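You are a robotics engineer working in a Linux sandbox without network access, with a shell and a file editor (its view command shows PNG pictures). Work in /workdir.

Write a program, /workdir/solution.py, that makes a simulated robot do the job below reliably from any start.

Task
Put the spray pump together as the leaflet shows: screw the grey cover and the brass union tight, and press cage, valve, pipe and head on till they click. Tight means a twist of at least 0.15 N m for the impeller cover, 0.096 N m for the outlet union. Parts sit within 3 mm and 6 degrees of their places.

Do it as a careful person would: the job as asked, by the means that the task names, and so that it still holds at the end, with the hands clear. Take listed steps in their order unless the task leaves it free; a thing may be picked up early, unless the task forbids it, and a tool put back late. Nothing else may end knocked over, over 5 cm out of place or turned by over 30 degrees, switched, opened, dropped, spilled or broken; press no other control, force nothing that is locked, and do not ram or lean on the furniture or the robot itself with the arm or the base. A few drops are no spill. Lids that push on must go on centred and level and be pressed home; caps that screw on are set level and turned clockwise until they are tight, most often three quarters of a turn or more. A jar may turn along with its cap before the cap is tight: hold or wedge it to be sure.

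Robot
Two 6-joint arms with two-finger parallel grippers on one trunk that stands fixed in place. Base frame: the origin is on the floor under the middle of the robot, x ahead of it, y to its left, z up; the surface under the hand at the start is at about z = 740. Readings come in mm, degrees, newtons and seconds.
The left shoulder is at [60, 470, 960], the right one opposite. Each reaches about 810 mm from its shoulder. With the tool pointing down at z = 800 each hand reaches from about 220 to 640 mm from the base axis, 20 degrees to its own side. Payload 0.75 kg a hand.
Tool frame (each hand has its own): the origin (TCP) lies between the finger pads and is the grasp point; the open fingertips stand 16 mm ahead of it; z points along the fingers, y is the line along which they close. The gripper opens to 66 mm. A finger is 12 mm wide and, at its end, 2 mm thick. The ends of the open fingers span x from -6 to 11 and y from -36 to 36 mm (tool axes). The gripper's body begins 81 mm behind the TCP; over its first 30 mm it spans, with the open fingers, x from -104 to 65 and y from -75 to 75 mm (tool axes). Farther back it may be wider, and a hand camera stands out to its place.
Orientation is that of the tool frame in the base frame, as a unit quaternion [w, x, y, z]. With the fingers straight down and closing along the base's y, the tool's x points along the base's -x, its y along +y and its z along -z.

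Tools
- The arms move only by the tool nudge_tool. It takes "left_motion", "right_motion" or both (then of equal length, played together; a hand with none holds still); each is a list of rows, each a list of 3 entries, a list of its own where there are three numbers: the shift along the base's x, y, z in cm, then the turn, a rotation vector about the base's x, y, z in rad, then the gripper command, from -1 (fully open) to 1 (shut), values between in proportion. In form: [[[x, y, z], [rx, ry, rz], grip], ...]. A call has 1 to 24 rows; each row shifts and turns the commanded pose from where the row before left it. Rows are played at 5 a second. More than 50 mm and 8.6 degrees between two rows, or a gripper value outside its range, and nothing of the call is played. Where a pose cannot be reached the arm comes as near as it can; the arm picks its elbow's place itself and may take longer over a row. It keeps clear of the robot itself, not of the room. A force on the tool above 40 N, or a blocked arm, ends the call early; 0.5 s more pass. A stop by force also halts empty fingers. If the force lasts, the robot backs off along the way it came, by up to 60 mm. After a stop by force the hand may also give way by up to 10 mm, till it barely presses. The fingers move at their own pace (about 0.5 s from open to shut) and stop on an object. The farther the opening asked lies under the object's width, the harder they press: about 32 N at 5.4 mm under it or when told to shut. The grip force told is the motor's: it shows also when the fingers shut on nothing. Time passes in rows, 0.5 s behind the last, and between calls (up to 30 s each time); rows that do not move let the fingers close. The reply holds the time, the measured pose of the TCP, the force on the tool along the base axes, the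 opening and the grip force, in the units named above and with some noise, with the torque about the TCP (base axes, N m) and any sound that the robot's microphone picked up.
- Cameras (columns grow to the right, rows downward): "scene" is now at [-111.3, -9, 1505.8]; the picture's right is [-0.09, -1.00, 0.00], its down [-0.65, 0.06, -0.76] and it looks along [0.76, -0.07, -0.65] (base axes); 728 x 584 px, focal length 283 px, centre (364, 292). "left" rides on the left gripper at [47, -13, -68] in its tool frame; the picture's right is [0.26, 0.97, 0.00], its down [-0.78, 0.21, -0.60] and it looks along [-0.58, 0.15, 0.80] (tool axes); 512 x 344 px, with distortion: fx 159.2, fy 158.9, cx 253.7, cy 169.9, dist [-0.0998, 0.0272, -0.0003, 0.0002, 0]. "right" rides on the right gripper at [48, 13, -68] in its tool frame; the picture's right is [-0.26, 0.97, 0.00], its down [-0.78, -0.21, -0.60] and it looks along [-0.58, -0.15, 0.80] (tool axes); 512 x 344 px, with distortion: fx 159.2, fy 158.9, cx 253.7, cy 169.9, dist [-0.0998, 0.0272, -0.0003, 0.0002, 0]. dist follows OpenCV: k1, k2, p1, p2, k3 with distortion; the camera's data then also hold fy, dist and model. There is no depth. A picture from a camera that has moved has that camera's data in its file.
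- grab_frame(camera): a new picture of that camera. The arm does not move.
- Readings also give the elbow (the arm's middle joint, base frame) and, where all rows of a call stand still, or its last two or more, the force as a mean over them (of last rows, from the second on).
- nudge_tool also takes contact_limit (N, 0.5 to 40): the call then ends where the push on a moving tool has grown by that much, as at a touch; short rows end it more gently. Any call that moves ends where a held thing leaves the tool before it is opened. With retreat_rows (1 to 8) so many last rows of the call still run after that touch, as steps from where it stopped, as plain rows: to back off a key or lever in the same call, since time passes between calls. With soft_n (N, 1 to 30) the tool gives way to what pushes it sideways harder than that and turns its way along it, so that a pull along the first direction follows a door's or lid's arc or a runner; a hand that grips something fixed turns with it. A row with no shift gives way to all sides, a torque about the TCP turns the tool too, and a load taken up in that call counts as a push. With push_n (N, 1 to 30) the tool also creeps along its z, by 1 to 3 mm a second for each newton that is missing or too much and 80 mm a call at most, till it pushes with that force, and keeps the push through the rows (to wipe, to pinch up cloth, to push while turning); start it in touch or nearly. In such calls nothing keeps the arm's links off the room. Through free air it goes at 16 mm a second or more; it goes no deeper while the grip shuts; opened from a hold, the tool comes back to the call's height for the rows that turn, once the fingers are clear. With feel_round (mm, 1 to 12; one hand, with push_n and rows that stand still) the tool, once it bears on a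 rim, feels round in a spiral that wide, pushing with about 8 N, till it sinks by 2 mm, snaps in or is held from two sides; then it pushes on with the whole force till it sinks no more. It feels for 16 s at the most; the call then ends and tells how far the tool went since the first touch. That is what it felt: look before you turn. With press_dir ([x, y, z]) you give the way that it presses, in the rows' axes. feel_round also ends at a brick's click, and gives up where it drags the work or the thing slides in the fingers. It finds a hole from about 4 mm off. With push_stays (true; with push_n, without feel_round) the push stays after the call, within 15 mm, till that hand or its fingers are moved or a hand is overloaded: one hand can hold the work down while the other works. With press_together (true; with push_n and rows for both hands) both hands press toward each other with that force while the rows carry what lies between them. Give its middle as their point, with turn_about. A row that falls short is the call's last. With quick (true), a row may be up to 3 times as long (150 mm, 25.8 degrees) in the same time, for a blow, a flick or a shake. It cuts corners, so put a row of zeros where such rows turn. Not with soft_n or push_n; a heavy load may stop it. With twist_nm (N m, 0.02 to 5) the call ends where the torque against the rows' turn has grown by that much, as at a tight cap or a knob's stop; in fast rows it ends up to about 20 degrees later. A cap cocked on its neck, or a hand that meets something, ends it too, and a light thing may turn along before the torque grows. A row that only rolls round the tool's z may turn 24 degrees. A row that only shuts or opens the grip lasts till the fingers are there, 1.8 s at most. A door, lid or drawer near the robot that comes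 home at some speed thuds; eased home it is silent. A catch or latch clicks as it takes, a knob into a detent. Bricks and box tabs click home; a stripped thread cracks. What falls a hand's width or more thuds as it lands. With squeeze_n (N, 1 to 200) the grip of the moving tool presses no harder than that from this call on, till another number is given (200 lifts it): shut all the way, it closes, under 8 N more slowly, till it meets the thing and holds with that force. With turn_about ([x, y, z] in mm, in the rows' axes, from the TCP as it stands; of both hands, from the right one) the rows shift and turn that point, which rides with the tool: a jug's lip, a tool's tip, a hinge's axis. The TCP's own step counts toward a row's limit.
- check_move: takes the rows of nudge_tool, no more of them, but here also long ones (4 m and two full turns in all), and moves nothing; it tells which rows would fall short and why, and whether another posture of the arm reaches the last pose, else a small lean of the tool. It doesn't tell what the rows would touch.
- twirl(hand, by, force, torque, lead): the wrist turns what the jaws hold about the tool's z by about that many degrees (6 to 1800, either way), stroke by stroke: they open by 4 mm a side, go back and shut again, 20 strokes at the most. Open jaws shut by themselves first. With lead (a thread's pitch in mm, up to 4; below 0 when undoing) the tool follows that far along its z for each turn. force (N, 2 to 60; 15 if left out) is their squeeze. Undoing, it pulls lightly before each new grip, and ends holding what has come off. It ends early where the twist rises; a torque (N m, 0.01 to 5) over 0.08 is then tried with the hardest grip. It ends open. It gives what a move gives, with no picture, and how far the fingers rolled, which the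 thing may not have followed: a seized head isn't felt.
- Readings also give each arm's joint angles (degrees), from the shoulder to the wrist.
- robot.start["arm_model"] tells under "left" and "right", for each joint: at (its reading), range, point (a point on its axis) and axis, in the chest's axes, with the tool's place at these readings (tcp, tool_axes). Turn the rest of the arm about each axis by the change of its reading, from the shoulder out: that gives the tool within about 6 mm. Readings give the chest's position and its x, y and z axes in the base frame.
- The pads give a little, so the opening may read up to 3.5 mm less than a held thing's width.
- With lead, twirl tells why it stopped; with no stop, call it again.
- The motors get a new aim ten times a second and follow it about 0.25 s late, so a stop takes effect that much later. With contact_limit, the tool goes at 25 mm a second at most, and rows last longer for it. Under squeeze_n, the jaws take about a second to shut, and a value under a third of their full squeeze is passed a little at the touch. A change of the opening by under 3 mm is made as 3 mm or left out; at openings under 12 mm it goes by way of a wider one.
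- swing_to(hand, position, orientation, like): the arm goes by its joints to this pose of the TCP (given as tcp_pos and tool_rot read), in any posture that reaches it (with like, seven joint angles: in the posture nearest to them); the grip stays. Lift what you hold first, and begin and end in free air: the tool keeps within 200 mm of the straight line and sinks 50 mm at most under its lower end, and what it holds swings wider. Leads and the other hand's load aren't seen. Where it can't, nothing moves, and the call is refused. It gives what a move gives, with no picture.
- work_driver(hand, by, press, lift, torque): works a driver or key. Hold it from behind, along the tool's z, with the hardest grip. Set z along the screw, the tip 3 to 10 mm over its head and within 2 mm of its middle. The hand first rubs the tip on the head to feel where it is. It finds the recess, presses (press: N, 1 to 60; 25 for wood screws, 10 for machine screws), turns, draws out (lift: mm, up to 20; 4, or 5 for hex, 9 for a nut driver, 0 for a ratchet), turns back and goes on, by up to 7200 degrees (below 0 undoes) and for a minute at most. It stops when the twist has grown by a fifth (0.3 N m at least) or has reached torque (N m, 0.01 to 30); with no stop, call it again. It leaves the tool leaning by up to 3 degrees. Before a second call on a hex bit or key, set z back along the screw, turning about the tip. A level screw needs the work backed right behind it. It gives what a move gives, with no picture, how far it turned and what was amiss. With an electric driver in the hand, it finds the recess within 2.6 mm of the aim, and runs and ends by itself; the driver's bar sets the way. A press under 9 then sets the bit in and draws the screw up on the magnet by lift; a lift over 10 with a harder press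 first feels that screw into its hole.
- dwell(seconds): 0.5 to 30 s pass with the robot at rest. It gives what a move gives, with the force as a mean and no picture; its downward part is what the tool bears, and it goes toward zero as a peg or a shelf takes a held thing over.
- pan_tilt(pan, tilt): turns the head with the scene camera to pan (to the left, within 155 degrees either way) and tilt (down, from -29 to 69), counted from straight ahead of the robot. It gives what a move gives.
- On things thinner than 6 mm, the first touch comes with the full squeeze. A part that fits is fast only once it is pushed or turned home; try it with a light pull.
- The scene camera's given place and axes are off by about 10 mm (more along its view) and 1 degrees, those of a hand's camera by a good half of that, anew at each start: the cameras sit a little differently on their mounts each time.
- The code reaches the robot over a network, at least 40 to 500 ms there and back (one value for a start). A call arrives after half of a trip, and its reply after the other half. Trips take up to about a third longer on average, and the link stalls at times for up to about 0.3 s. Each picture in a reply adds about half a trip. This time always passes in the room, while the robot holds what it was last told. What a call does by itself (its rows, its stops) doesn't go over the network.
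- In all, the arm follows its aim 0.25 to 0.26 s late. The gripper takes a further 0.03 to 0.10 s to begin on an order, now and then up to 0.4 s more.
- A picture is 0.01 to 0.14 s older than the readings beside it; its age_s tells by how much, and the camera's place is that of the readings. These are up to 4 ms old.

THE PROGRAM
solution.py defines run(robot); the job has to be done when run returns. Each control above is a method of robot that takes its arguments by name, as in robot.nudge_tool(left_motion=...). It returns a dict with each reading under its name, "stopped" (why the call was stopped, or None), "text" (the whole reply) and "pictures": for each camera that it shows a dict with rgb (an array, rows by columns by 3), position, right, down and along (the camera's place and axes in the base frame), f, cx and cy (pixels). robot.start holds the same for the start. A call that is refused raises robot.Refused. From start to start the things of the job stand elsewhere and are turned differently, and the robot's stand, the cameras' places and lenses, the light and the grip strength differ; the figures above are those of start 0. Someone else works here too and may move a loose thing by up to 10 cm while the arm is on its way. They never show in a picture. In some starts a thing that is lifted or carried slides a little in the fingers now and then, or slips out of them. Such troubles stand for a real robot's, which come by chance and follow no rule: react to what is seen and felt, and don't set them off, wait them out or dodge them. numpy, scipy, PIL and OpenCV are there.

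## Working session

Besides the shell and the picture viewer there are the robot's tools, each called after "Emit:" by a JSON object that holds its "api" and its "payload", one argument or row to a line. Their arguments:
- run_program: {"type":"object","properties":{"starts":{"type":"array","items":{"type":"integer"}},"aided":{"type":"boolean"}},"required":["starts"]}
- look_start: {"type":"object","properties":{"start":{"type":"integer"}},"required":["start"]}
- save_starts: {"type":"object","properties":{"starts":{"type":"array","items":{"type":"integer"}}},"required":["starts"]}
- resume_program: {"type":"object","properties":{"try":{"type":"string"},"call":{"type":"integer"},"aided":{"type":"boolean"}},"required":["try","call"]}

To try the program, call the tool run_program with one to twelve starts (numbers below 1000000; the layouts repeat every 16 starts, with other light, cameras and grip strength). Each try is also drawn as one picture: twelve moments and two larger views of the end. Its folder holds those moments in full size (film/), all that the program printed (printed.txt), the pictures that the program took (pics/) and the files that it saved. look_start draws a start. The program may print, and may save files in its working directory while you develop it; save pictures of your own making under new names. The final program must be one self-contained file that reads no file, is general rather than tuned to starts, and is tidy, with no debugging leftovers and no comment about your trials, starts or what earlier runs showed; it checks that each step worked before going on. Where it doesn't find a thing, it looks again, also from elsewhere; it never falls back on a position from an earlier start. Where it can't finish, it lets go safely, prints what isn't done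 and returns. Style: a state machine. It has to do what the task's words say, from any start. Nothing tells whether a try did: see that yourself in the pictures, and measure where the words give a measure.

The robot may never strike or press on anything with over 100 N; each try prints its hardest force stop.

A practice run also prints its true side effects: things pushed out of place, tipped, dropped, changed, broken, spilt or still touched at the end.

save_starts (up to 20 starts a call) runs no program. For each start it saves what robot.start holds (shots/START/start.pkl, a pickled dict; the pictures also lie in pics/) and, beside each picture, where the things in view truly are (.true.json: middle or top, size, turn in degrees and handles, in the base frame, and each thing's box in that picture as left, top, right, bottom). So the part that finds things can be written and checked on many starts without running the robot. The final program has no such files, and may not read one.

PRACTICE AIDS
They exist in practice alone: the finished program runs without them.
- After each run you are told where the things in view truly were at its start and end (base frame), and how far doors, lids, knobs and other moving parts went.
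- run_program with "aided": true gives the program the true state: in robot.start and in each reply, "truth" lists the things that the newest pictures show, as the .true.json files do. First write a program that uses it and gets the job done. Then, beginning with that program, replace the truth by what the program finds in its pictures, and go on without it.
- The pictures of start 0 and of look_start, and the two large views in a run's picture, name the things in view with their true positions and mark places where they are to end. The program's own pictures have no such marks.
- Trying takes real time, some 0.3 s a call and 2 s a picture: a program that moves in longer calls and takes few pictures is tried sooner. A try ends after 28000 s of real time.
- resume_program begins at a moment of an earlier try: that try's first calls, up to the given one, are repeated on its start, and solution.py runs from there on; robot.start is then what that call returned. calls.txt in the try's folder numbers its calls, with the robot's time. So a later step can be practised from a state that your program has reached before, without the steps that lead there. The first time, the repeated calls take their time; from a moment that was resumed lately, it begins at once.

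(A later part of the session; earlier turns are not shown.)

View /workdir/runs/086_start172/film.png

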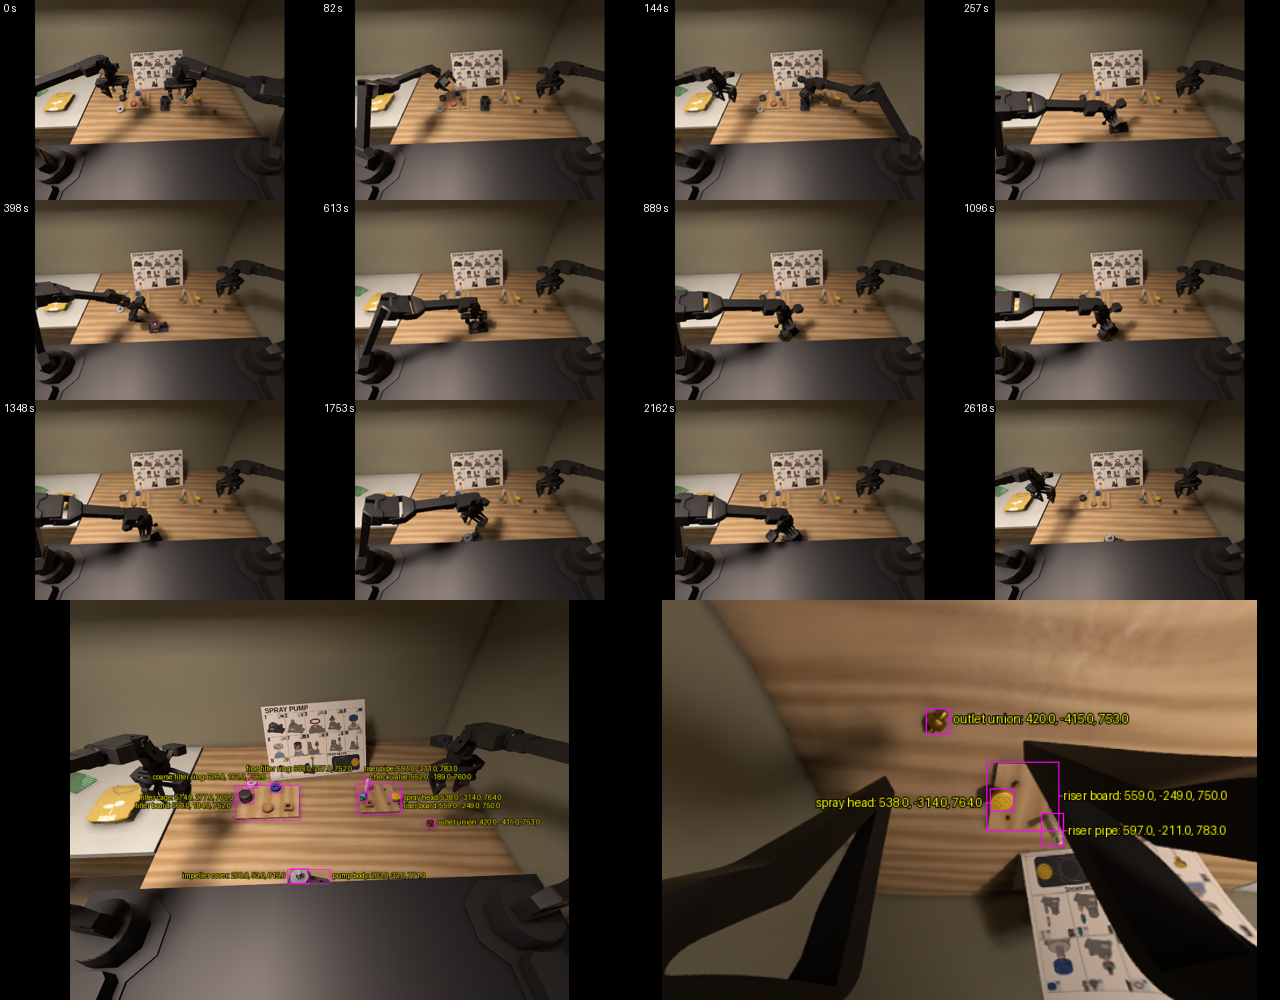

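```bash
cd /workdir && ls && wc -l src/*.py
```

```text
dev
pics
runs
shots
solution.py
src
src_047
src_050
src_053
src_054
src_064
src_067
src_080
src_083
src_086
start0
   106 src/a_base.py
   237 src/b_arm.py
   164 src/c_shapes.py
   225 src/d_sight.py
   292 src/e_world.py
    99 src/e_x_find.py
   339 src/f_plan.py
   485 src/g_skills.py
   259 src/h_job.py
  2206 total
```

```bash
cd /workdir && cat src/g_skills.py
```

```text
# ------------------------------------------------------------------ skills

class Hands:
    """Moves that are steered by what the hand cameras see and the joints feel."""

    def __init__(self, robot):
        self.world = World(robot)
        self.plan = Planner(self.world)
        self.body, self.busy, self.last_seen = self.world.body, set(self.world.arms), []

    # getting about

    def move(self, arm, path):
        """Follows a path. It goes on after a stop for a load that only slid in the fingers."""
        for _ in range(3):
            stopped = arm.follow(path)
            if not stopped:
                return
            if "left the tool" not in stopped or arm.gap < 2:
                break
            path = path[min(np.argmin([norm(q - arm.q) for q in path]) + 1, len(path) - 1):]
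            path = arm.joint_path(path[0]) + path[1:]
        raise Trouble(f"the {arm.side} arm was stopped ({stopped})")

    def travel(self, arm, T):
        """Takes an arm to a pose, once the other is out of its way."""
        for other in self.busy - {arm}:
            self.park(other)
        self.busy.add(arm)
        self.move(arm, self.plan.way(arm, T))

    def park(self, arm):
        arm.opening = FULL_GAP
        self.move(arm, self.plan.way(arm, pose(tool_axes(arm.sign * 15), [400, -arm.sign * 400, 950])))
        self.busy.discard(arm)

    def withdraw(self, arm, by=40, back=1.0):
        """Draws the hand up and back; where no straight way is within reach, the shoulder lifts it."""
        try:
            path = arm.line_path(shifted(arm.pose, by * unit(1.5 * UP - back * arm.pose[:3, 2])), step=6)
        except Trouble:
            path = arm.joint_path(np.clip(arm.q - [0, by / 8, 0, 0, 0, 0], JOINT_LOW, JOINT_HIGH), step=8)
        self.move(arm, path)

    def steer(self, arm, goal, within, *parts, tries=3):
        """Looks and corrects until the tool is at the pose that goal() gives."""
        floor = -math.inf

        def aim():
            return shifted(goal(), max(0, floor - goal()[2, 3]) * UP)

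        def is_there(factor):
            return norm((arm.pose[:3, 3] - aim()[:3, 3]) * [1, 1, 0.3]) < within * factor

        for _ in range(tries):
            self.look(arm, *parts)
            if is_there(1):
                break
            for _ in range(4):
                if arm.push > 6:
                    arm.press(0, apply(arm.pose, PAD))
                    floor = arm.pose[2, 3] + 1
                if arm.inch(aim()) or is_there(0.8):
                    break

    def approach(self, arm, T, step=5.0, within=1.3):
        """Closes in on a pose in short steps that keep to the line. Returns whether a touch ended it."""
        back = unit(arm.pose[:3, 3] - T[:3, 3])
        back, stalls = UP if back[2] > 0.9 or norm(arm.pose[:3, 3] - T[:3, 3]) < 8 else back, 0

        def left():
            return (arm.pose[:3, 3] - T[:3, 3]) @ back

        for _ in range(40):
            before = left()
            if before < 1:
                break
            stride = min(step, max(2, before / 2))
            stopped = arm.inch(shifted(T, back * (before - stride)), upright=1.5)
            stalls = stalls + 1 if before - left() < 0.3 * stride else 0
            if stopped or arm.push > 9 or (stalls > 1 and arm.push > 4):
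                return True
            for _ in range(2):
                on_line = shifted(T, back * left())
                if norm(arm.pose[:3, 3] - on_line[:3, 3]) > within:
                    arm.inch(on_line)
        return False

    # looking

    def look(self, arm, *first, hunt=False):
        """Takes a picture and returns the parts that it shows where they are believed to be."""
        picture, eye = self.world.snap(arm), arm.camera[:3, 3]
        near = [part for part in self.world.known() if part not in first and norm(part.middle - eye) < 330]
        near.sort(key=lambda part: norm(part.middle - eye))
        self.last_seen = seen = []
        for part in [*first, *near]:
            doubted = part in first and not part.rides
            if part.found and (self.world.see(arm, picture, part, doubted)
                               or doubted and self.world.refind(arm, picture, part, *self.mishaps(arm, part))):
                seen.append(part)
        if hunt:
            self.world.hunt(arm, picture, seen)
        return seen

    def mishaps(self, arm, part):
        """Poses that a part may have got into unnoticed, and the spreads in mm and degrees about each."""
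        if part is self.body and part.holder is None:
            neck = pose(p=[NECK, 0, 0])
            return [part.pose @ neck @ pose(rot_z(turn)) @ inverse(neck) for turn in range(-60, 41, 10)], [7, 7, 1], 5
        if part.holder is arm:
            pad = arm.pose @ pose(p=PAD)
            return [pad @ pose(rot_y(swing)) @ inverse(pad) @ part.pose for swing in (0, -15, 15, -32, 32, -50, 50)], 3.5, 7
        if part.holder is self.body:
            seat = SEATS[part.name]
            upright = [pose(p=[seat.x, 0, height]) for height in {seat.home, seat.stop, seat.entry}]
            tips = [pose(rot_y(18), [0, 0, seat.entry - 2])] + [pose(rot_y(20), [10, 0, seat.entry - 4])] * (part.name == "seal")
            askew = [pose(rot_z(heading), [seat.x, 0, 0]) @ T for heading in range(0, 360, 45) for T in tips]
            return [self.body.pose @ T for T in upright + askew * (not part.fastened)], 2.5, 6
        return [part.pose], 5, 6

    def scan(self, point, distance, count, **wishes):
        """Brings the camera that suits best to views of a point, one after the other, and yields its arm."""
        choices = [(arm, self.plan.views(arm, point, distance, count, **wishes)) for arm in self.world.arms]
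        choices = [(np.mean([view.cost for view in views]) + norm(point - arm.shoulder) / 100 - 2 * (arm in self.busy), arm, views)
                   for arm, views in choices if views]
        for _, arm, views in cheapest(choices)[:1]:
            for view in views:
                arm.opening = FULL_GAP
                self.travel(arm, view.tool)
                yield arm

    def find(self, part, point, distance, count):
        """Looks about a point until a missing part is found."""
        for arm in self.scan(point, distance, count):
            self.look(arm, hunt=True)
            if part.found:
                break
        return part.found

    def confirm(self, part):
        """Whether a part is to be seen about where it is believed to be."""
        return any(part in self.look(arm, part) for arm in self.scan(part.middle, 200, 2))

    def tell_attitude(self, part):
        """Looks at the union from the sides and keeps the attitude that fits best, for its two ends look much alike."""
        middle = (part.pose @ COLLAR)[:3, 3]
        turns = [rot_z(heading) @ rot_y(tilt) for tilt in part.rests for heading in (range(0, 360, 20) if tilt % 180 else [0])]
        poses = [part.pose, part.pose @ END_FOR_END] + [pose(R, middle) @ inverse(COLLAR) for R in turns]
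        marks = np.r_[0.05, np.zeros(len(poses) - 1)]
        for arm in self.scan(part.middle, 135, 3, across=part.axis):
            marks += self.world.weigh(arm, part, poses)
            best = poses[marks.argmax()]
            if angle_between(best[:3, 2], part.axis) > 25:
                self.world.rethink(part, best)
                self.look(arm, part)
            if all(mark < marks.max() - 0.35 for mark, T in zip(marks, poses) if angle_between(T[:3, 2], best[:3, 2]) > 35):
                break

    def inspect(self, part):
        """Looks from the side at a part that was left on the body. Returns whether it was seen there."""
        sightings = 0
        for arm in self.scan(part.point(part.height * 0.7), 150, 3, slope=20 if part.name == "impeller" else 50):
            sightings += part in self.look(arm, self.body, part)
            if sightings == 2:
                break
        return sightings > 0

    # taking and letting go

    def take(self, part, hold):
        """Closes the fingers on a part. The tool's pose follows the part's estimate on the way."""
        arm, grip, axis = hold.arm, hold.grip, part.axis
        offset = hold.tool[:3, 3] - part.point(grip.height, grip.x)

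        def goal(back=0.0):
            turn = turn_onto(axis, part.axis)
            T = pose(turn @ hold.tool[:3, :3], part.point(grip.height, grip.x) + turn @ offset)
            return shifted(T, back * unit(UP - T[:3, 2]))

        arm.opening = wide_open(grip)
        self.travel(arm, goal(45))
        if part not in self.look(arm, part):
            self.move(arm, arm.line_path(goal(36), step=8))
            if part not in self.look(arm, part):
                raise Trouble("it is no longer where it was")
        self.move(arm, arm.line_path(goal(22), step=8))
        self.steer(arm, lambda: goal(22), 2.0, part, tries=2)
        if arm.joints_for(goal()) is None:
            raise Trouble("it is out of reach from this side")
        short = 10 if grip.wall else 0
        if self.approach(arm, goal(short)) and norm(arm.pose[:3, 3] - goal(short)[:3, 3]) > 9:
            raise Trouble("something is in the fingers' way")
        self.steer(arm, lambda: goal(short), 1.3, part, tries=2)
        if grip.wall and part.tilt > 9:
            self.approach(arm, shifted(goal(), -2 * UP), step=3)
        elif grip.wall:
            self.approach(arm, shifted(goal(), -5 * UP), step=3)
            self.bear_down(arm, 9, apply(arm.pose, PAD))
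        elif arm.push > 6:
            arm.press(2, apply(arm.pose, PAD))
        arm.open_to(grip.opening, rows=4)
        if arm.gap > grip.width + 4 and part is not self.body:
            arm.open_to(wide_open(grip), rows=3)
            raise Trouble("the fingers close on something wider")
        self.world.loosen(part, [2, 2, 0.7], 4)
        self.world.hand_over(part, arm)
        if grip.wall:
            part.local = about_pad(turn_onto(part.local[:3, 2], unit(part.local[:3, 2] * [1, 0, 1]))) @ part.local
        self.world.assume(part, np.array([grip.x, 0, grip.height]), np.eye(3)[1], grip_point(arm, grip)[1], 1 if grip.wall else 0.5)
        self.world.assume(part, None, np.eye(3)[1], 0, 1 / part.height)
        for other in self.world.known():
            if other.holder is None:
                self.world.loosen(other, [0.7, 0.7, 0], 0.5)
        if grip.wall:
            self.world.loosen(part, 1, 4)
        else:
            self.look(arm, part)

    def unjam(self, arm):
        """Turns the held part nearly upright about its foot, so that it comes off its peg and does not lift the board."""
        part = self.world.held(arm)
        T = swung(arm.pose, turn_onto(part.axis, unit(3 * UP + part.axis)), part.point(0))
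        if self.plan.strain(arm, T) < math.inf:
            self.move(arm, arm.line_path(shifted(T, 3 * UP), step=4, turn=3))

    def check_hold(self, arm, grip, *others):
        """Makes sure that the part is still in the hand, and sees how it sits there."""
        part = self.world.held(arm)
        if arm.gap < max(1.5, 0.8 * grip.width - 4):
            raise Trouble("it is not in the hand")
        self.world.loosen(part, 0.7, 2)
        seen = self.look(arm, part, *others)
        is_felt = not grip.opening and arm.gap < grip.width + 3
        is_seen = part in seen and norm(apply(part.local, [grip.x, 0, grip.height]) - grip_point(arm, grip)) < 13
        if not (is_felt or is_seen):
            raise Trouble("it is not to be seen in the hand")
        return seen

    def let_go(self, arm, holder=None):
        part = self.world.held(arm)
        self.world.hand_over(part, holder)
        arm.open_to(arm.gap + RELEASE + 1, rows=3)
        self.world.loosen(part, [2, 2, 3], 4)
        if part.name == "seal":
            self.work_loose(arm)
        self.withdraw(arm)

    def work_loose(self, arm):
        """Lifts a little. A fingertip that is wedged between seal and neck would lift the body, so it is rocked free."""
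        self.withdraw(arm, 13)
        for _ in range(6):
            if arm.push > -4:
                break
            for by in (10, -20, 20, -20, 10):
                arm.roll(by, 10, rest=0)
            self.world.loosen(self.body, [3, 3, 0], 2)
            self.withdraw(arm, 2)

    def set_down(self, arm, grip):
        """Sets the held part down on the table, where and how it suits best."""
        part = self.world.held(arm)
        T = self.plan.laying(arm, part, grip.width)

        def goal(above):
            return shifted(T, (TABLE + above - apply(T @ part.local, part.rims)[:, 2].min()) * UP)

        self.travel(arm, goal(45))
        self.check_hold(arm, grip)
        self.move(arm, arm.line_path(goal(10), step=6))
        self.approach(arm, goal(-1), step=3, within=4)
        self.let_go(arm)

    def drag(self, part):
        """Pinches a part that cannot be taken where it lies, and draws it a little way towards a handier place."""
        for _ in range(2):
            arm, T = self.plan.dragging(part)
            offset, arm.opening = T[:3, 3] - part.middle, FULL_GAP
            self.travel(arm, shifted(T, 25 * UP))
            if part not in self.look(arm, part):
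                raise Trouble("it is no longer where it was")

        def goal(above=0.0):
            return pose(T[:3, :3], part.middle + offset + above * UP)

        self.move(arm, arm.line_path(goal(8), step=6))
        self.steer(arm, goal, 1.5, part)
        way = unit((self.plan.spare_spot(arm, part) - part.middle) * [1, 1, 0])
        steeper = swung(arm.pose, turn_onto(arm.pose[:3, 2], arm.pose[:3, 2] - 0.15 * UP), apply(arm.pose, TIPS * UP))
        raised = shifted(steeper, 35 * way + 6 * UP)
        path = arm.line_path(raised, step=3)
        if part.tilt > 45:
            # A lying part is brought back down to the table, or it would roll away.
            path += arm.line_path(shifted(steeper, 50 * way), step=2, start=raised)
        try:
            arm.open_to(0, rows=8, squeeze_n=4)
            arm.follow(path)
        finally:
            arm.open_to(FULL_GAP, rows=3, squeeze_n=200)
        self.withdraw(arm)

    # fitting

    def station(self, part):
        """The point of a part's seat at the height of the body's foot, in line with the part that leads it."""
        seat = SEATS[part.name]
        point = self.body.point(0, seat.x)
        if seat.on != "body":
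            leader = self.world.parts[seat.on]
            point[:2] = leader.point(leader.height)[:2]
        return point

    def standing(self, part):
        """How far a part's foot is off its seat's axis, and how high it is."""
        foot = part.pose[:3, 3] - self.station(part)
        return norm(foot[:2]), foot[2]

    def lean(self, part):
        """The level way from a seat's axis on the body to the middle of the part that belongs there."""
        return (part.middle - self.body.point(0, SEATS[part.name].x)) * [1, 1, 0]

    def insert(self, arm, grip):
        """Lowers the held part into its seat, as far as it goes by itself."""
        part = self.world.held(arm)
        seat = SEATS[part.name]
        T = self.plan.seating(arm, part, part.local, grip).tool
        if T is None:
            raise Trouble("it sits badly in the hand")
        last = (T @ part.local)[2, 3] - self.station(part)[2]
        marks = [self.body] + [self.world.parts[seat.on]] * (seat.on != "body")
        top = max(seat.entry, self.body.height, marks[-1].point(marks[-1].height)[2] - TABLE)
        outward = unit(T[:3, 1] * [1, 1, 0]) * arm.sign * bool(grip.wall)
        overhang = -apply(inverse(part.local), [PAD[0], 0, TIPS])[2]
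        axis = unit(UP + np.clip((overhang + 5) / 45, 0.09, 0.2) * outward)
        inside = seat.entry - 6.5 if grip.wall else max(seat.stop - 1, seat.entry - 4.5)
        is_narrow = seat.x == OUTLET

        def goal(height, aside=np.zeros(3)):
            R = turn_onto(T[:3, :3] @ part.local[:3, 2], axis) @ T[:3, :3]
            return pose(R, self.station(part) + aside + height * UP - R @ part.local[:3, 3])

        def hover():
            clearance = max(26, grip.width * is_narrow)
            self.travel(arm, self.plan.peep(arm, goal(top + 28), self.station(part) + top * UP, clearance))
            if self.body not in self.check_hold(arm, grip, *marks):
                raise Trouble("the body is not to be seen")
            self.move(arm, arm.line_path(goal(top + 20), step=10))
            self.move(arm, arm.line_path(goal(top + 9), step=6))
            self.steer(arm, lambda: goal(top + 7), 1.5, part, *marks, tries=2)

        hover()
        for count, aside in enumerate([np.zeros(3)] * 2 + [1.3 * rot_z(heading)[:, 0] for heading in (0, 180, 90, 270)]):
            above = seat.entry + (4 if grip.wall else 2.5), aside + 1.3 * outward
            self.approach(arm, goal(*above), step=4)
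            self.steer(arm, lambda: goal(*above), 0.7, part, *marks)
            if grip.wall:
                # The seal's far side dips behind the neck first; drawing the seal back then centres it.
                self.approach(arm, goal(seat.entry - 1.5, above[1]), step=2, within=0.8)
                arm.inch(goal(seat.entry - 2, aside - 1.5 * outward))
            touched = self.approach(arm, goal(inside, aside - 0.5 * outward), step=2, within=2 if grip.wall else 0.8)
            self.world.loosen(self.body, [0.5, 0.5, 0], 0.5)
            self.check_hold(arm, grip, *marks)
            off, height = self.standing(part)
            height -= (1.5 + grip.wall * math.sin(math.radians(part.tilt))) * bool(grip.wall)
            is_low = height < seat.entry + (-2 if seat.stop < seat.entry - 4 else 0 if is_narrow else 1)
            is_low &= part.name != "head" or count > 1 or height < seat.stop + 0.6
            if is_low and off < (1.6 if count == 0 and touched and is_narrow else 2.5) and part.tilt < 12 + angle_between(axis, UP):
                break
            if touched:
                arm.press(0, part.middle)
            self.move(arm, arm.line_path(goal(seat.entry + 8), step=4))
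            if count == 0 and seat.on in ("valve", "pipe"):
                self.world.loosen(marks[-1], [1.5, 1.5, 0.3], 2)
                hover()
        else:
            raise Trouble("it does not go in")
        if grip.wall:
            arm.press(0, apply(arm.pose, PAD))
        elif not touched:
            self.approach(arm, goal(max(last, seat.stop - 1)), step=4, within=2)

    def bear_down(self, arm, force, point):
        for _ in range(3):
            if arm.push < force - 3:
                arm.press(force, point)

    def press(self, arm, point, forces, travel):
        """Presses harder and harder at a point that rides with the tool, until something clicks or gives too far."""
        own, start = apply(inverse(arm.pose), point), point
        for force in forces:
            if arm.clicked or start[2] - point[2] > travel + 4 or norm((start - point)[:2]) > 7:
                break
            stopped = arm.press(force, point)
            point = apply(arm.pose, own)
            if stopped:
                break
        arm.press(0, point)

    def reach_down(self, arm, part, height, opening, roll=None):
        """Brings the open fingertips straight down to a height on a part that stands on the body; gives that goal."""
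        R = self.plan.from_above(arm, part, part.point(height), opening)
        if roll is not None:
            R = R @ rot_z(roll - arm.solve(pose(R, part.point(height) + TIPS * UP))[5])

        def goal(above=0.0):
            return pose(R, part.point(height) + (TIPS + above) * UP)

        clear = part.height - height
        arm.opening = opening
        self.travel(arm, goal(clear + 30))
        self.look(arm, self.body, part)
        self.move(arm, arm.line_path(goal(clear + 8), step=6))
        self.steer(arm, lambda: goal(clear + 6), 1.0, self.body, part)
        self.approach(arm, goal(), step=4)
        return goal

    def nearest_arm(self, point):
        return min(self.world.arms, key=lambda arm: norm(point - arm.shoulder))

    def push_down(self, part, forces):
        """Presses a part down with the fingertips on its shoulder. Returns whether it clicked."""
        seat, arm = SEATS[part.name], self.nearest_arm(part.middle)
        arm.clicked = False
        self.reach_down(arm, part, seat.shoulder.height - 1, seat.shoulder.opening)
        self.press(arm, arm.pose[:3, 3] - TIPS * UP, forces, self.standing(part)[1] - seat.home + 2)
        self.world.loosen(part, [1, 1, 4], 3)
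        self.withdraw(arm)
        return arm.clicked

    def straighten(self, part):
        """Brings a part that leans with its riser back over the outlet: the fingers close round that place from two sides."""
        arm, grip = self.nearest_arm(part.middle), GRIPS[part.name][0]
        goal = self.reach_down(arm, part, grip.height - 5, wide_open(grip), roll=-45)
        for turn in (0, 90):
            arm.roll(turn)
            self.steer(arm, lambda: shifted(goal(), -self.lean(part)) @ pose(rot_z(turn)), 0.8, self.body, part)
            arm.open_to(grip.width, rows=3)
            arm.open_to(wide_open(grip), rows=3)
            self.world.loosen(part, [2, 2, 0.3], 2)
        self.withdraw(arm)

    def screw(self, part, limit):
        """Turns a part in strokes: clockwise until it is tight, or back for a limit below 0. Returns the turn and the twist."""
        thread, seat, arm = THREADS[part.name], SEATS[part.name], self.nearest_arm(part.middle)
        opening, wound = min(thread.width * 1.2 + 4, FULL_GAP), -math.copysign(160, limit)
        goal = self.reach_down(arm, part, thread.height, opening, roll=wound)
        turned = twist = 0.0
        for _ in range(12):
            arm.roll(wound - arm.q[5])
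            self.steer(arm, goal, 1.0, self.body, part)
            arm.open_to(0)
            if abs(arm.gap - thread.width) > 4:
                arm.open_to(opening)
                raise Trouble("the fingers do not close on it")
            start = arm.q[5]
            for _ in range(3):
                self.bear_down(arm, thread.push, part.middle)
                if limit < 0:
                    arm.roll(np.clip(limit - turned - arm.q[5] + start, -100, 0), 8)
                elif arm.roll(100, 5, twist_nm=0.16) or arm.read("moment")[2] > 0.22:
                    twist = self.tighten(arm, part, thread.twist)
                    break
            stroke = arm.q[5] - start
            turned += stroke
            arm.ease()
            arm.open_to(opening)
            height = np.clip(part.local[2, 3] - stroke / thread.turn * (seat.stop - seat.home), seat.home, seat.stop)
            part.local = shifted(part.local, (height - part.local[2, 3]) * UP)
            self.world.loosen(part, [0.3, 0.3, 1], 1)
            self.world.loosen(self.body, [2, 2, 0], 2.5)
            if twist >= thread.twist or abs(turned) > abs(limit) - 20:
                break
        self.withdraw(arm)
        return turned, twist

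    def tighten(self, arm, part, wanted):
        """Turns on slowly while the body is pressed to the table, and returns the twist that was reached."""
        self.bear_down(arm, 20, part.middle)
        twists = [0.0]
        while min(twists[-2:]) < wanted and max(twists) < wanted + 0.08 and len(twists) < 14 and arm.q_read[5] < 168:
            arm.roll(0.7 + (twists[-1] < wanted) * (2 * (wanted - twists[-1]) + 0.2 * len(twists)), 2)
            twists.append(arm.read("moment")[2])
        return max(twists)
```

```bash
cd /workdir && cat src/h_job.py
```

```text
# ------------------------------------------------------------------ the job

SURVEY = [(560, -280), (560, -80), (560, 100), (560, 270)]
OUTSKIRTS = [(x, y) for x in (250, 440, 650) for y in (-450, -270, -90, 90, 270, 420)]
FIRM_PUSHES = (6, 10, 14, 18, 22, 26, 30, 34, 37)
MOST_ROUNDS, MOST_BODY_MOVES, MOST_SECONDS = 24, 9, 8000


class Job:
    """The state machine. Each state is a method that returns the next state, or None at the end."""

    def __init__(self, robot):
        self.robot, self.hands = robot, Hands(robot)
        self.world, self.plan, self.body = self.hands.world, self.hands.plan, self.hands.body
        self.steps = [self.body] + [self.world.parts[name] for name in SEATS]
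        self.part, self.hold, self.failed_holds = self.body, None, []
        self.rounds = self.pushes = self.turned = self.body_moves = self.straightenings = 0

    def run(self):
        state = self.prepare
        while state is not None:
            try:
                state = state()
            except (Trouble, self.robot.Refused, ValueError, cv2.error) as trouble:
                print(f"{self.part.name}: {trouble}")
                self.rounds += 1
                state = None if state == self.finish else self.finish if self.rounds > MOST_ROUNDS + 3 else self.recover
        left = [part.name for part in self.steps[1:] if not part.done]
        print("Not done: " + ", ".join(left) if left else "The pump is put together.")

    def prepare(self):
        """Parks the arms and finds how their cameras sit."""
        for arm in self.world.arms:
            arm.relax()
            self.hands.park(arm)
            sightings = 0
            for opening in (66, 42, 54, 30):
                if sightings < 2:
                    arm.open_to(opening, rows=3)
                    sightings += self.world.see_fingers(arm)
        return self.survey

    def survey(self):
        """Looks over the table for all the parts."""
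        for x, y in SURVEY:
            for arm in self.hands.scan(np.array([x, y, BOARD]), 235, 2):
                self.hands.look(arm, hunt=True)
        return self.next_step

    def next_step(self):
        self.part = next((part for part in self.steps if not part.done), None)
        if self.part is None:
            self.part = self.body
            return self.finish
        self.failed_holds, self.rounds, self.pushes, self.turned = [], 0, 0, 0
        return self.locate if self.part is self.body else self.check_base

    def locate(self):
        """Finds the part afresh: where it was left or last seen, where it was glimpsed, and then all over the table."""
        part = self.part
        self.rounds += 1
        if self.rounds > MOST_ROUNDS or self.world.arms[0].readings["time"] > MOST_SECONDS:
            return self.finish
        if part.holder is self.body:
            self.expect_at_seat(part)
            if self.hands.inspect(part):
                return self.assess
            self.world.forget(part)
            raise Trouble("it is not to be seen at its seat")
        is_loaded = any(other.holder is part for other in self.steps)
        if is_loaded and part.found and self.hands.confirm(part) or self.search(part):
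            if part.name == "union":
                self.hands.tell_attitude(part)
            return self.assess
        if part is self.body or part.local is None or self.hands.standing(part)[0] > 40:
            return self.finish
        self.expect_at_seat(part)
        return self.accept if part.fastened else self.locate

    def search(self, part):
        """Follows each lead to a part with close views. Wide views give new leads, the nearest places first."""
        last = np.array([*SURVEY[1], BOARD]) if part.local is None else part.middle
        leads, followed = [] if part.local is None else [last], []
        for count, place in enumerate([last[:2], *sorted(SURVEY + OUTSKIRTS, key=lambda place: norm(last[:2] - place)), None]):
            for lead in leads:
                if part.found or all(norm(lead - other) > 30 for other in followed):
                    followed.append(lead)
                    self.world.forget(part)
                    if self.hands.find(part, np.minimum(lead, [9e9, 9e9, TABLE + 30]), 230 if part is self.body else 165, 3):
                        return True
            for other in self.world.known() if count == 1 else ():
                if other.holder is None and other is not self.body:
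                    self.world.forget(other)
            if place is not None:
                self.hands.find(part, np.array([*place, BOARD]), 235, 2)
            guesses = sorted(part.guesses, key=lambda guess: -guess.merit)[:2]
            leads = [part.middle] if part.found else [apply(guess.pose, UP * part.height / 2) for guess in guesses]
        return False

    def body_needs_moving(self):
        """Whether the body stands badly for the arms, while it can be taken without harm to what is on it."""
        parts, turn = self.world.parts, wrap(heading_of(self.body.pose[:3, 0]) - BENCH_HEADING)
        astray = norm(self.body.point(0, NECK) - self.plan.bench()) > 35 or abs(turn) > 32
        unsettled = any(part.holder is self.body and not part.done for part in parts.values())
        return astray and not unsettled and not parts["pipe"].done and self.body_moves < MOST_BODY_MOVES

    def assess(self):
        """Decides from the part's place what it still needs."""
        part = self.part
        if part is self.body:
            return self.fetch if self.body_needs_moving() else self.accept
        seat = SEATS[part.name]
        off, height = self.hands.standing(part)
        if off > (9 if part.fastened else 4.5) or part.tilt > 14 or not seat.home - 6 < height < seat.entry + 2:
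            part.fastened = False
            return self.fetch
        if part.holder is None:
            self.world.hand_over(part, self.body)
        leeway = 6 if part.fastened or self.pushes else 4.5 if seat.on == "body" else 2.5
        if (part.fastened or seat.fixing is None) and height < seat.home + leeway:
            is_leaning = part.name == "head" and norm(self.hands.lean(part)) > 2 and self.straightenings < 3
            return self.straighten if is_leaning else self.accept
        if seat.fixing == "screw":
            return self.screw
        return self.push if self.pushes < 2 else self.fetch

    def accept(self):
        part = self.part
        part.done = True
        if part is not self.body:
            self.expect_at_home(part, 1.0 if SEATS[part.name].fixing == "click" else 0.4)
        return self.next_step

    def fetch(self):
        """Takes the part and lifts it clear."""
        part, self.pushes, self.turned = self.part, 0, 0
        self.body_moves += part is self.body
        self.world.hand_over(part, None)
        self.hold = hold = self.plan.choose(part, self.failed_holds)
        if hold is None:
            return self.dead_end
        self.failed_holds.append(hold.tool[:3, :3])
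        self.hands.take(part, hold)
        if part.name == "pipe" and 6 < part.tilt < 50:
            self.hands.unjam(hold.arm)
        self.hands.withdraw(hold.arm, 55 if part is self.body else 40, back=0)
        self.hands.check_hold(hold.arm, hold.grip)
        self.failed_holds.pop()
        return self.insert if hold.direct else self.set_down

    def dead_end(self):
        """A part that cannot be taken is looked at again, and the body makes way for it; after that it is dragged."""
        part = self.part
        is_again = any(norm(part.middle - place) < 25 for place in part.dead_ends)
        part.dead_ends.append(part.middle)
        if not is_again or is_over(self.body, part.middle):
            raise Trouble("there is no way to take it")
        self.hands.drag(part)
        return self.locate

    def set_down(self):
        self.hands.set_down(self.hold.arm, self.hold.grip)
        return self.locate

    def insert(self):
        """Brings the part into its seat. One that clicks is pressed home before it is let go."""
        part, arm, seat = self.part, self.hold.arm, SEATS[self.part.name]
        arm.clicked = False
        self.hands.insert(arm, self.hold.grip)
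        if seat.fixing:
            self.hands.press(arm, part.middle, FIRM_PUSHES if seat.fixing == "click" else (6,), seat.stop - seat.home + 3)
            self.world.loosen(self.body, [1.5, 1.5, 0], 1.5)
        part.fastened = seat.fixing == "click" and arm.clicked
        self.hands.let_go(arm, self.body)
        return self.locate

    def expect_at_seat(self, part):
        seat = SEATS[part.name]
        height = seat.home if part.fastened else seat.stop
        self.world.put(part, pose(p=self.hands.station(part) + height * UP), doubt([1, 1, 2.5], 3), self.body)

    def expect_at_home(self, part, lean):
        seat = SEATS[part.name]
        self.world.put(part, self.body.pose @ pose(p=[seat.x, 0, seat.home]), doubt([0.5, 0.5, 0.7], lean), self.body)

    def screw(self):
        """Screws the part down. It is tight if the twist comes at the thread's end; sooner, it is cocked."""
        part, thread = self.part, THREADS[self.part.name]
        turned, twist = self.hands.screw(part, max(300, thread.turn + 600 - self.turned))
        self.turned += turned
        print(f"{part.name}: turned by {self.turned:.0f} degrees to a twist of {twist:.2f} N m")
        part.fastened = twist >= thread.twist and self.turned > thread.turn / 2
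        if part.name == "union" and twist < thread.twist / 2:
            print("union: its thread does not take, so it is the wrong way round")
            self.world.rethink(part, part.pose @ END_FOR_END)
            return self.fetch
        return self.locate if part.fastened else self.unscrew

    def unscrew(self):
        self.hands.screw(self.part, -min(self.turned, THREADS[self.part.name].turn) - 120)
        return self.fetch

    def push(self):
        """Presses on a part that stands too high or has not clicked."""
        clicks = SEATS[self.part.name].fixing == "click"
        self.pushes += 1
        if self.hands.push_down(self.part, FIRM_PUSHES + (44,) * (self.pushes - 1) if clicks else (4, 7)) and clicks:
            self.part.fastened = True
        return self.locate

    def straighten(self):
        self.straightenings += 1
        self.hands.straighten(self.part)
        return self.locate

    def recover(self):
        """Frees the hands after trouble: a part that is still held is set down."""
        part = self.part
        for arm in self.world.arms:
            is_shut = part.holder is arm or arm.opening == 0
            if part.holder is arm:
                self.failed_holds.append(self.hold.tool[:3, :3])
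                try:
                    self.hands.withdraw(arm, 35, back=0)
                    self.hands.check_hold(arm, self.hold.grip)
                    self.hands.set_down(arm, self.hold.grip)
                except Trouble:
                    self.world.forget(part)
                    if part is not self.body and self.hands.standing(part)[0] < 40:
                        self.expect_at_seat(part)
            if arm in self.hands.busy and arm.pose[2, 3] < TABLE + 200:
                if is_shut:
                    arm.open_to(max(arm.opening, arm.gap + RELEASE))
                self.hands.withdraw(arm)
        self.hands.last_seen = []
        return self.locate if part is self.body else self.check_base

    def check_base(self):
        """Makes sure of the body's place and, after trouble, that the part on which the next one goes is still there."""
        if not (self.body in self.hands.last_seen or self.hands.confirm(self.body) or self.search(self.body)):
            return self.finish
        leader = self.world.parts[SEATS[self.part.name].on]
        self.body.done = not self.body_needs_moving()
        if self.rounds and leader.name in ("valve", "pipe"):
            self.expect_at_home(leader, 2.5)
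            leader.done = self.hands.inspect(leader)
        return self.locate if leader.done and self.body.done else self.next_step

    def finish(self):
        for arm in self.world.arms:
            if self.world.held(arm) is not None:
                self.hands.let_go(arm)
            self.hands.park(arm)


def run(robot):
    Job(robot).run()
```

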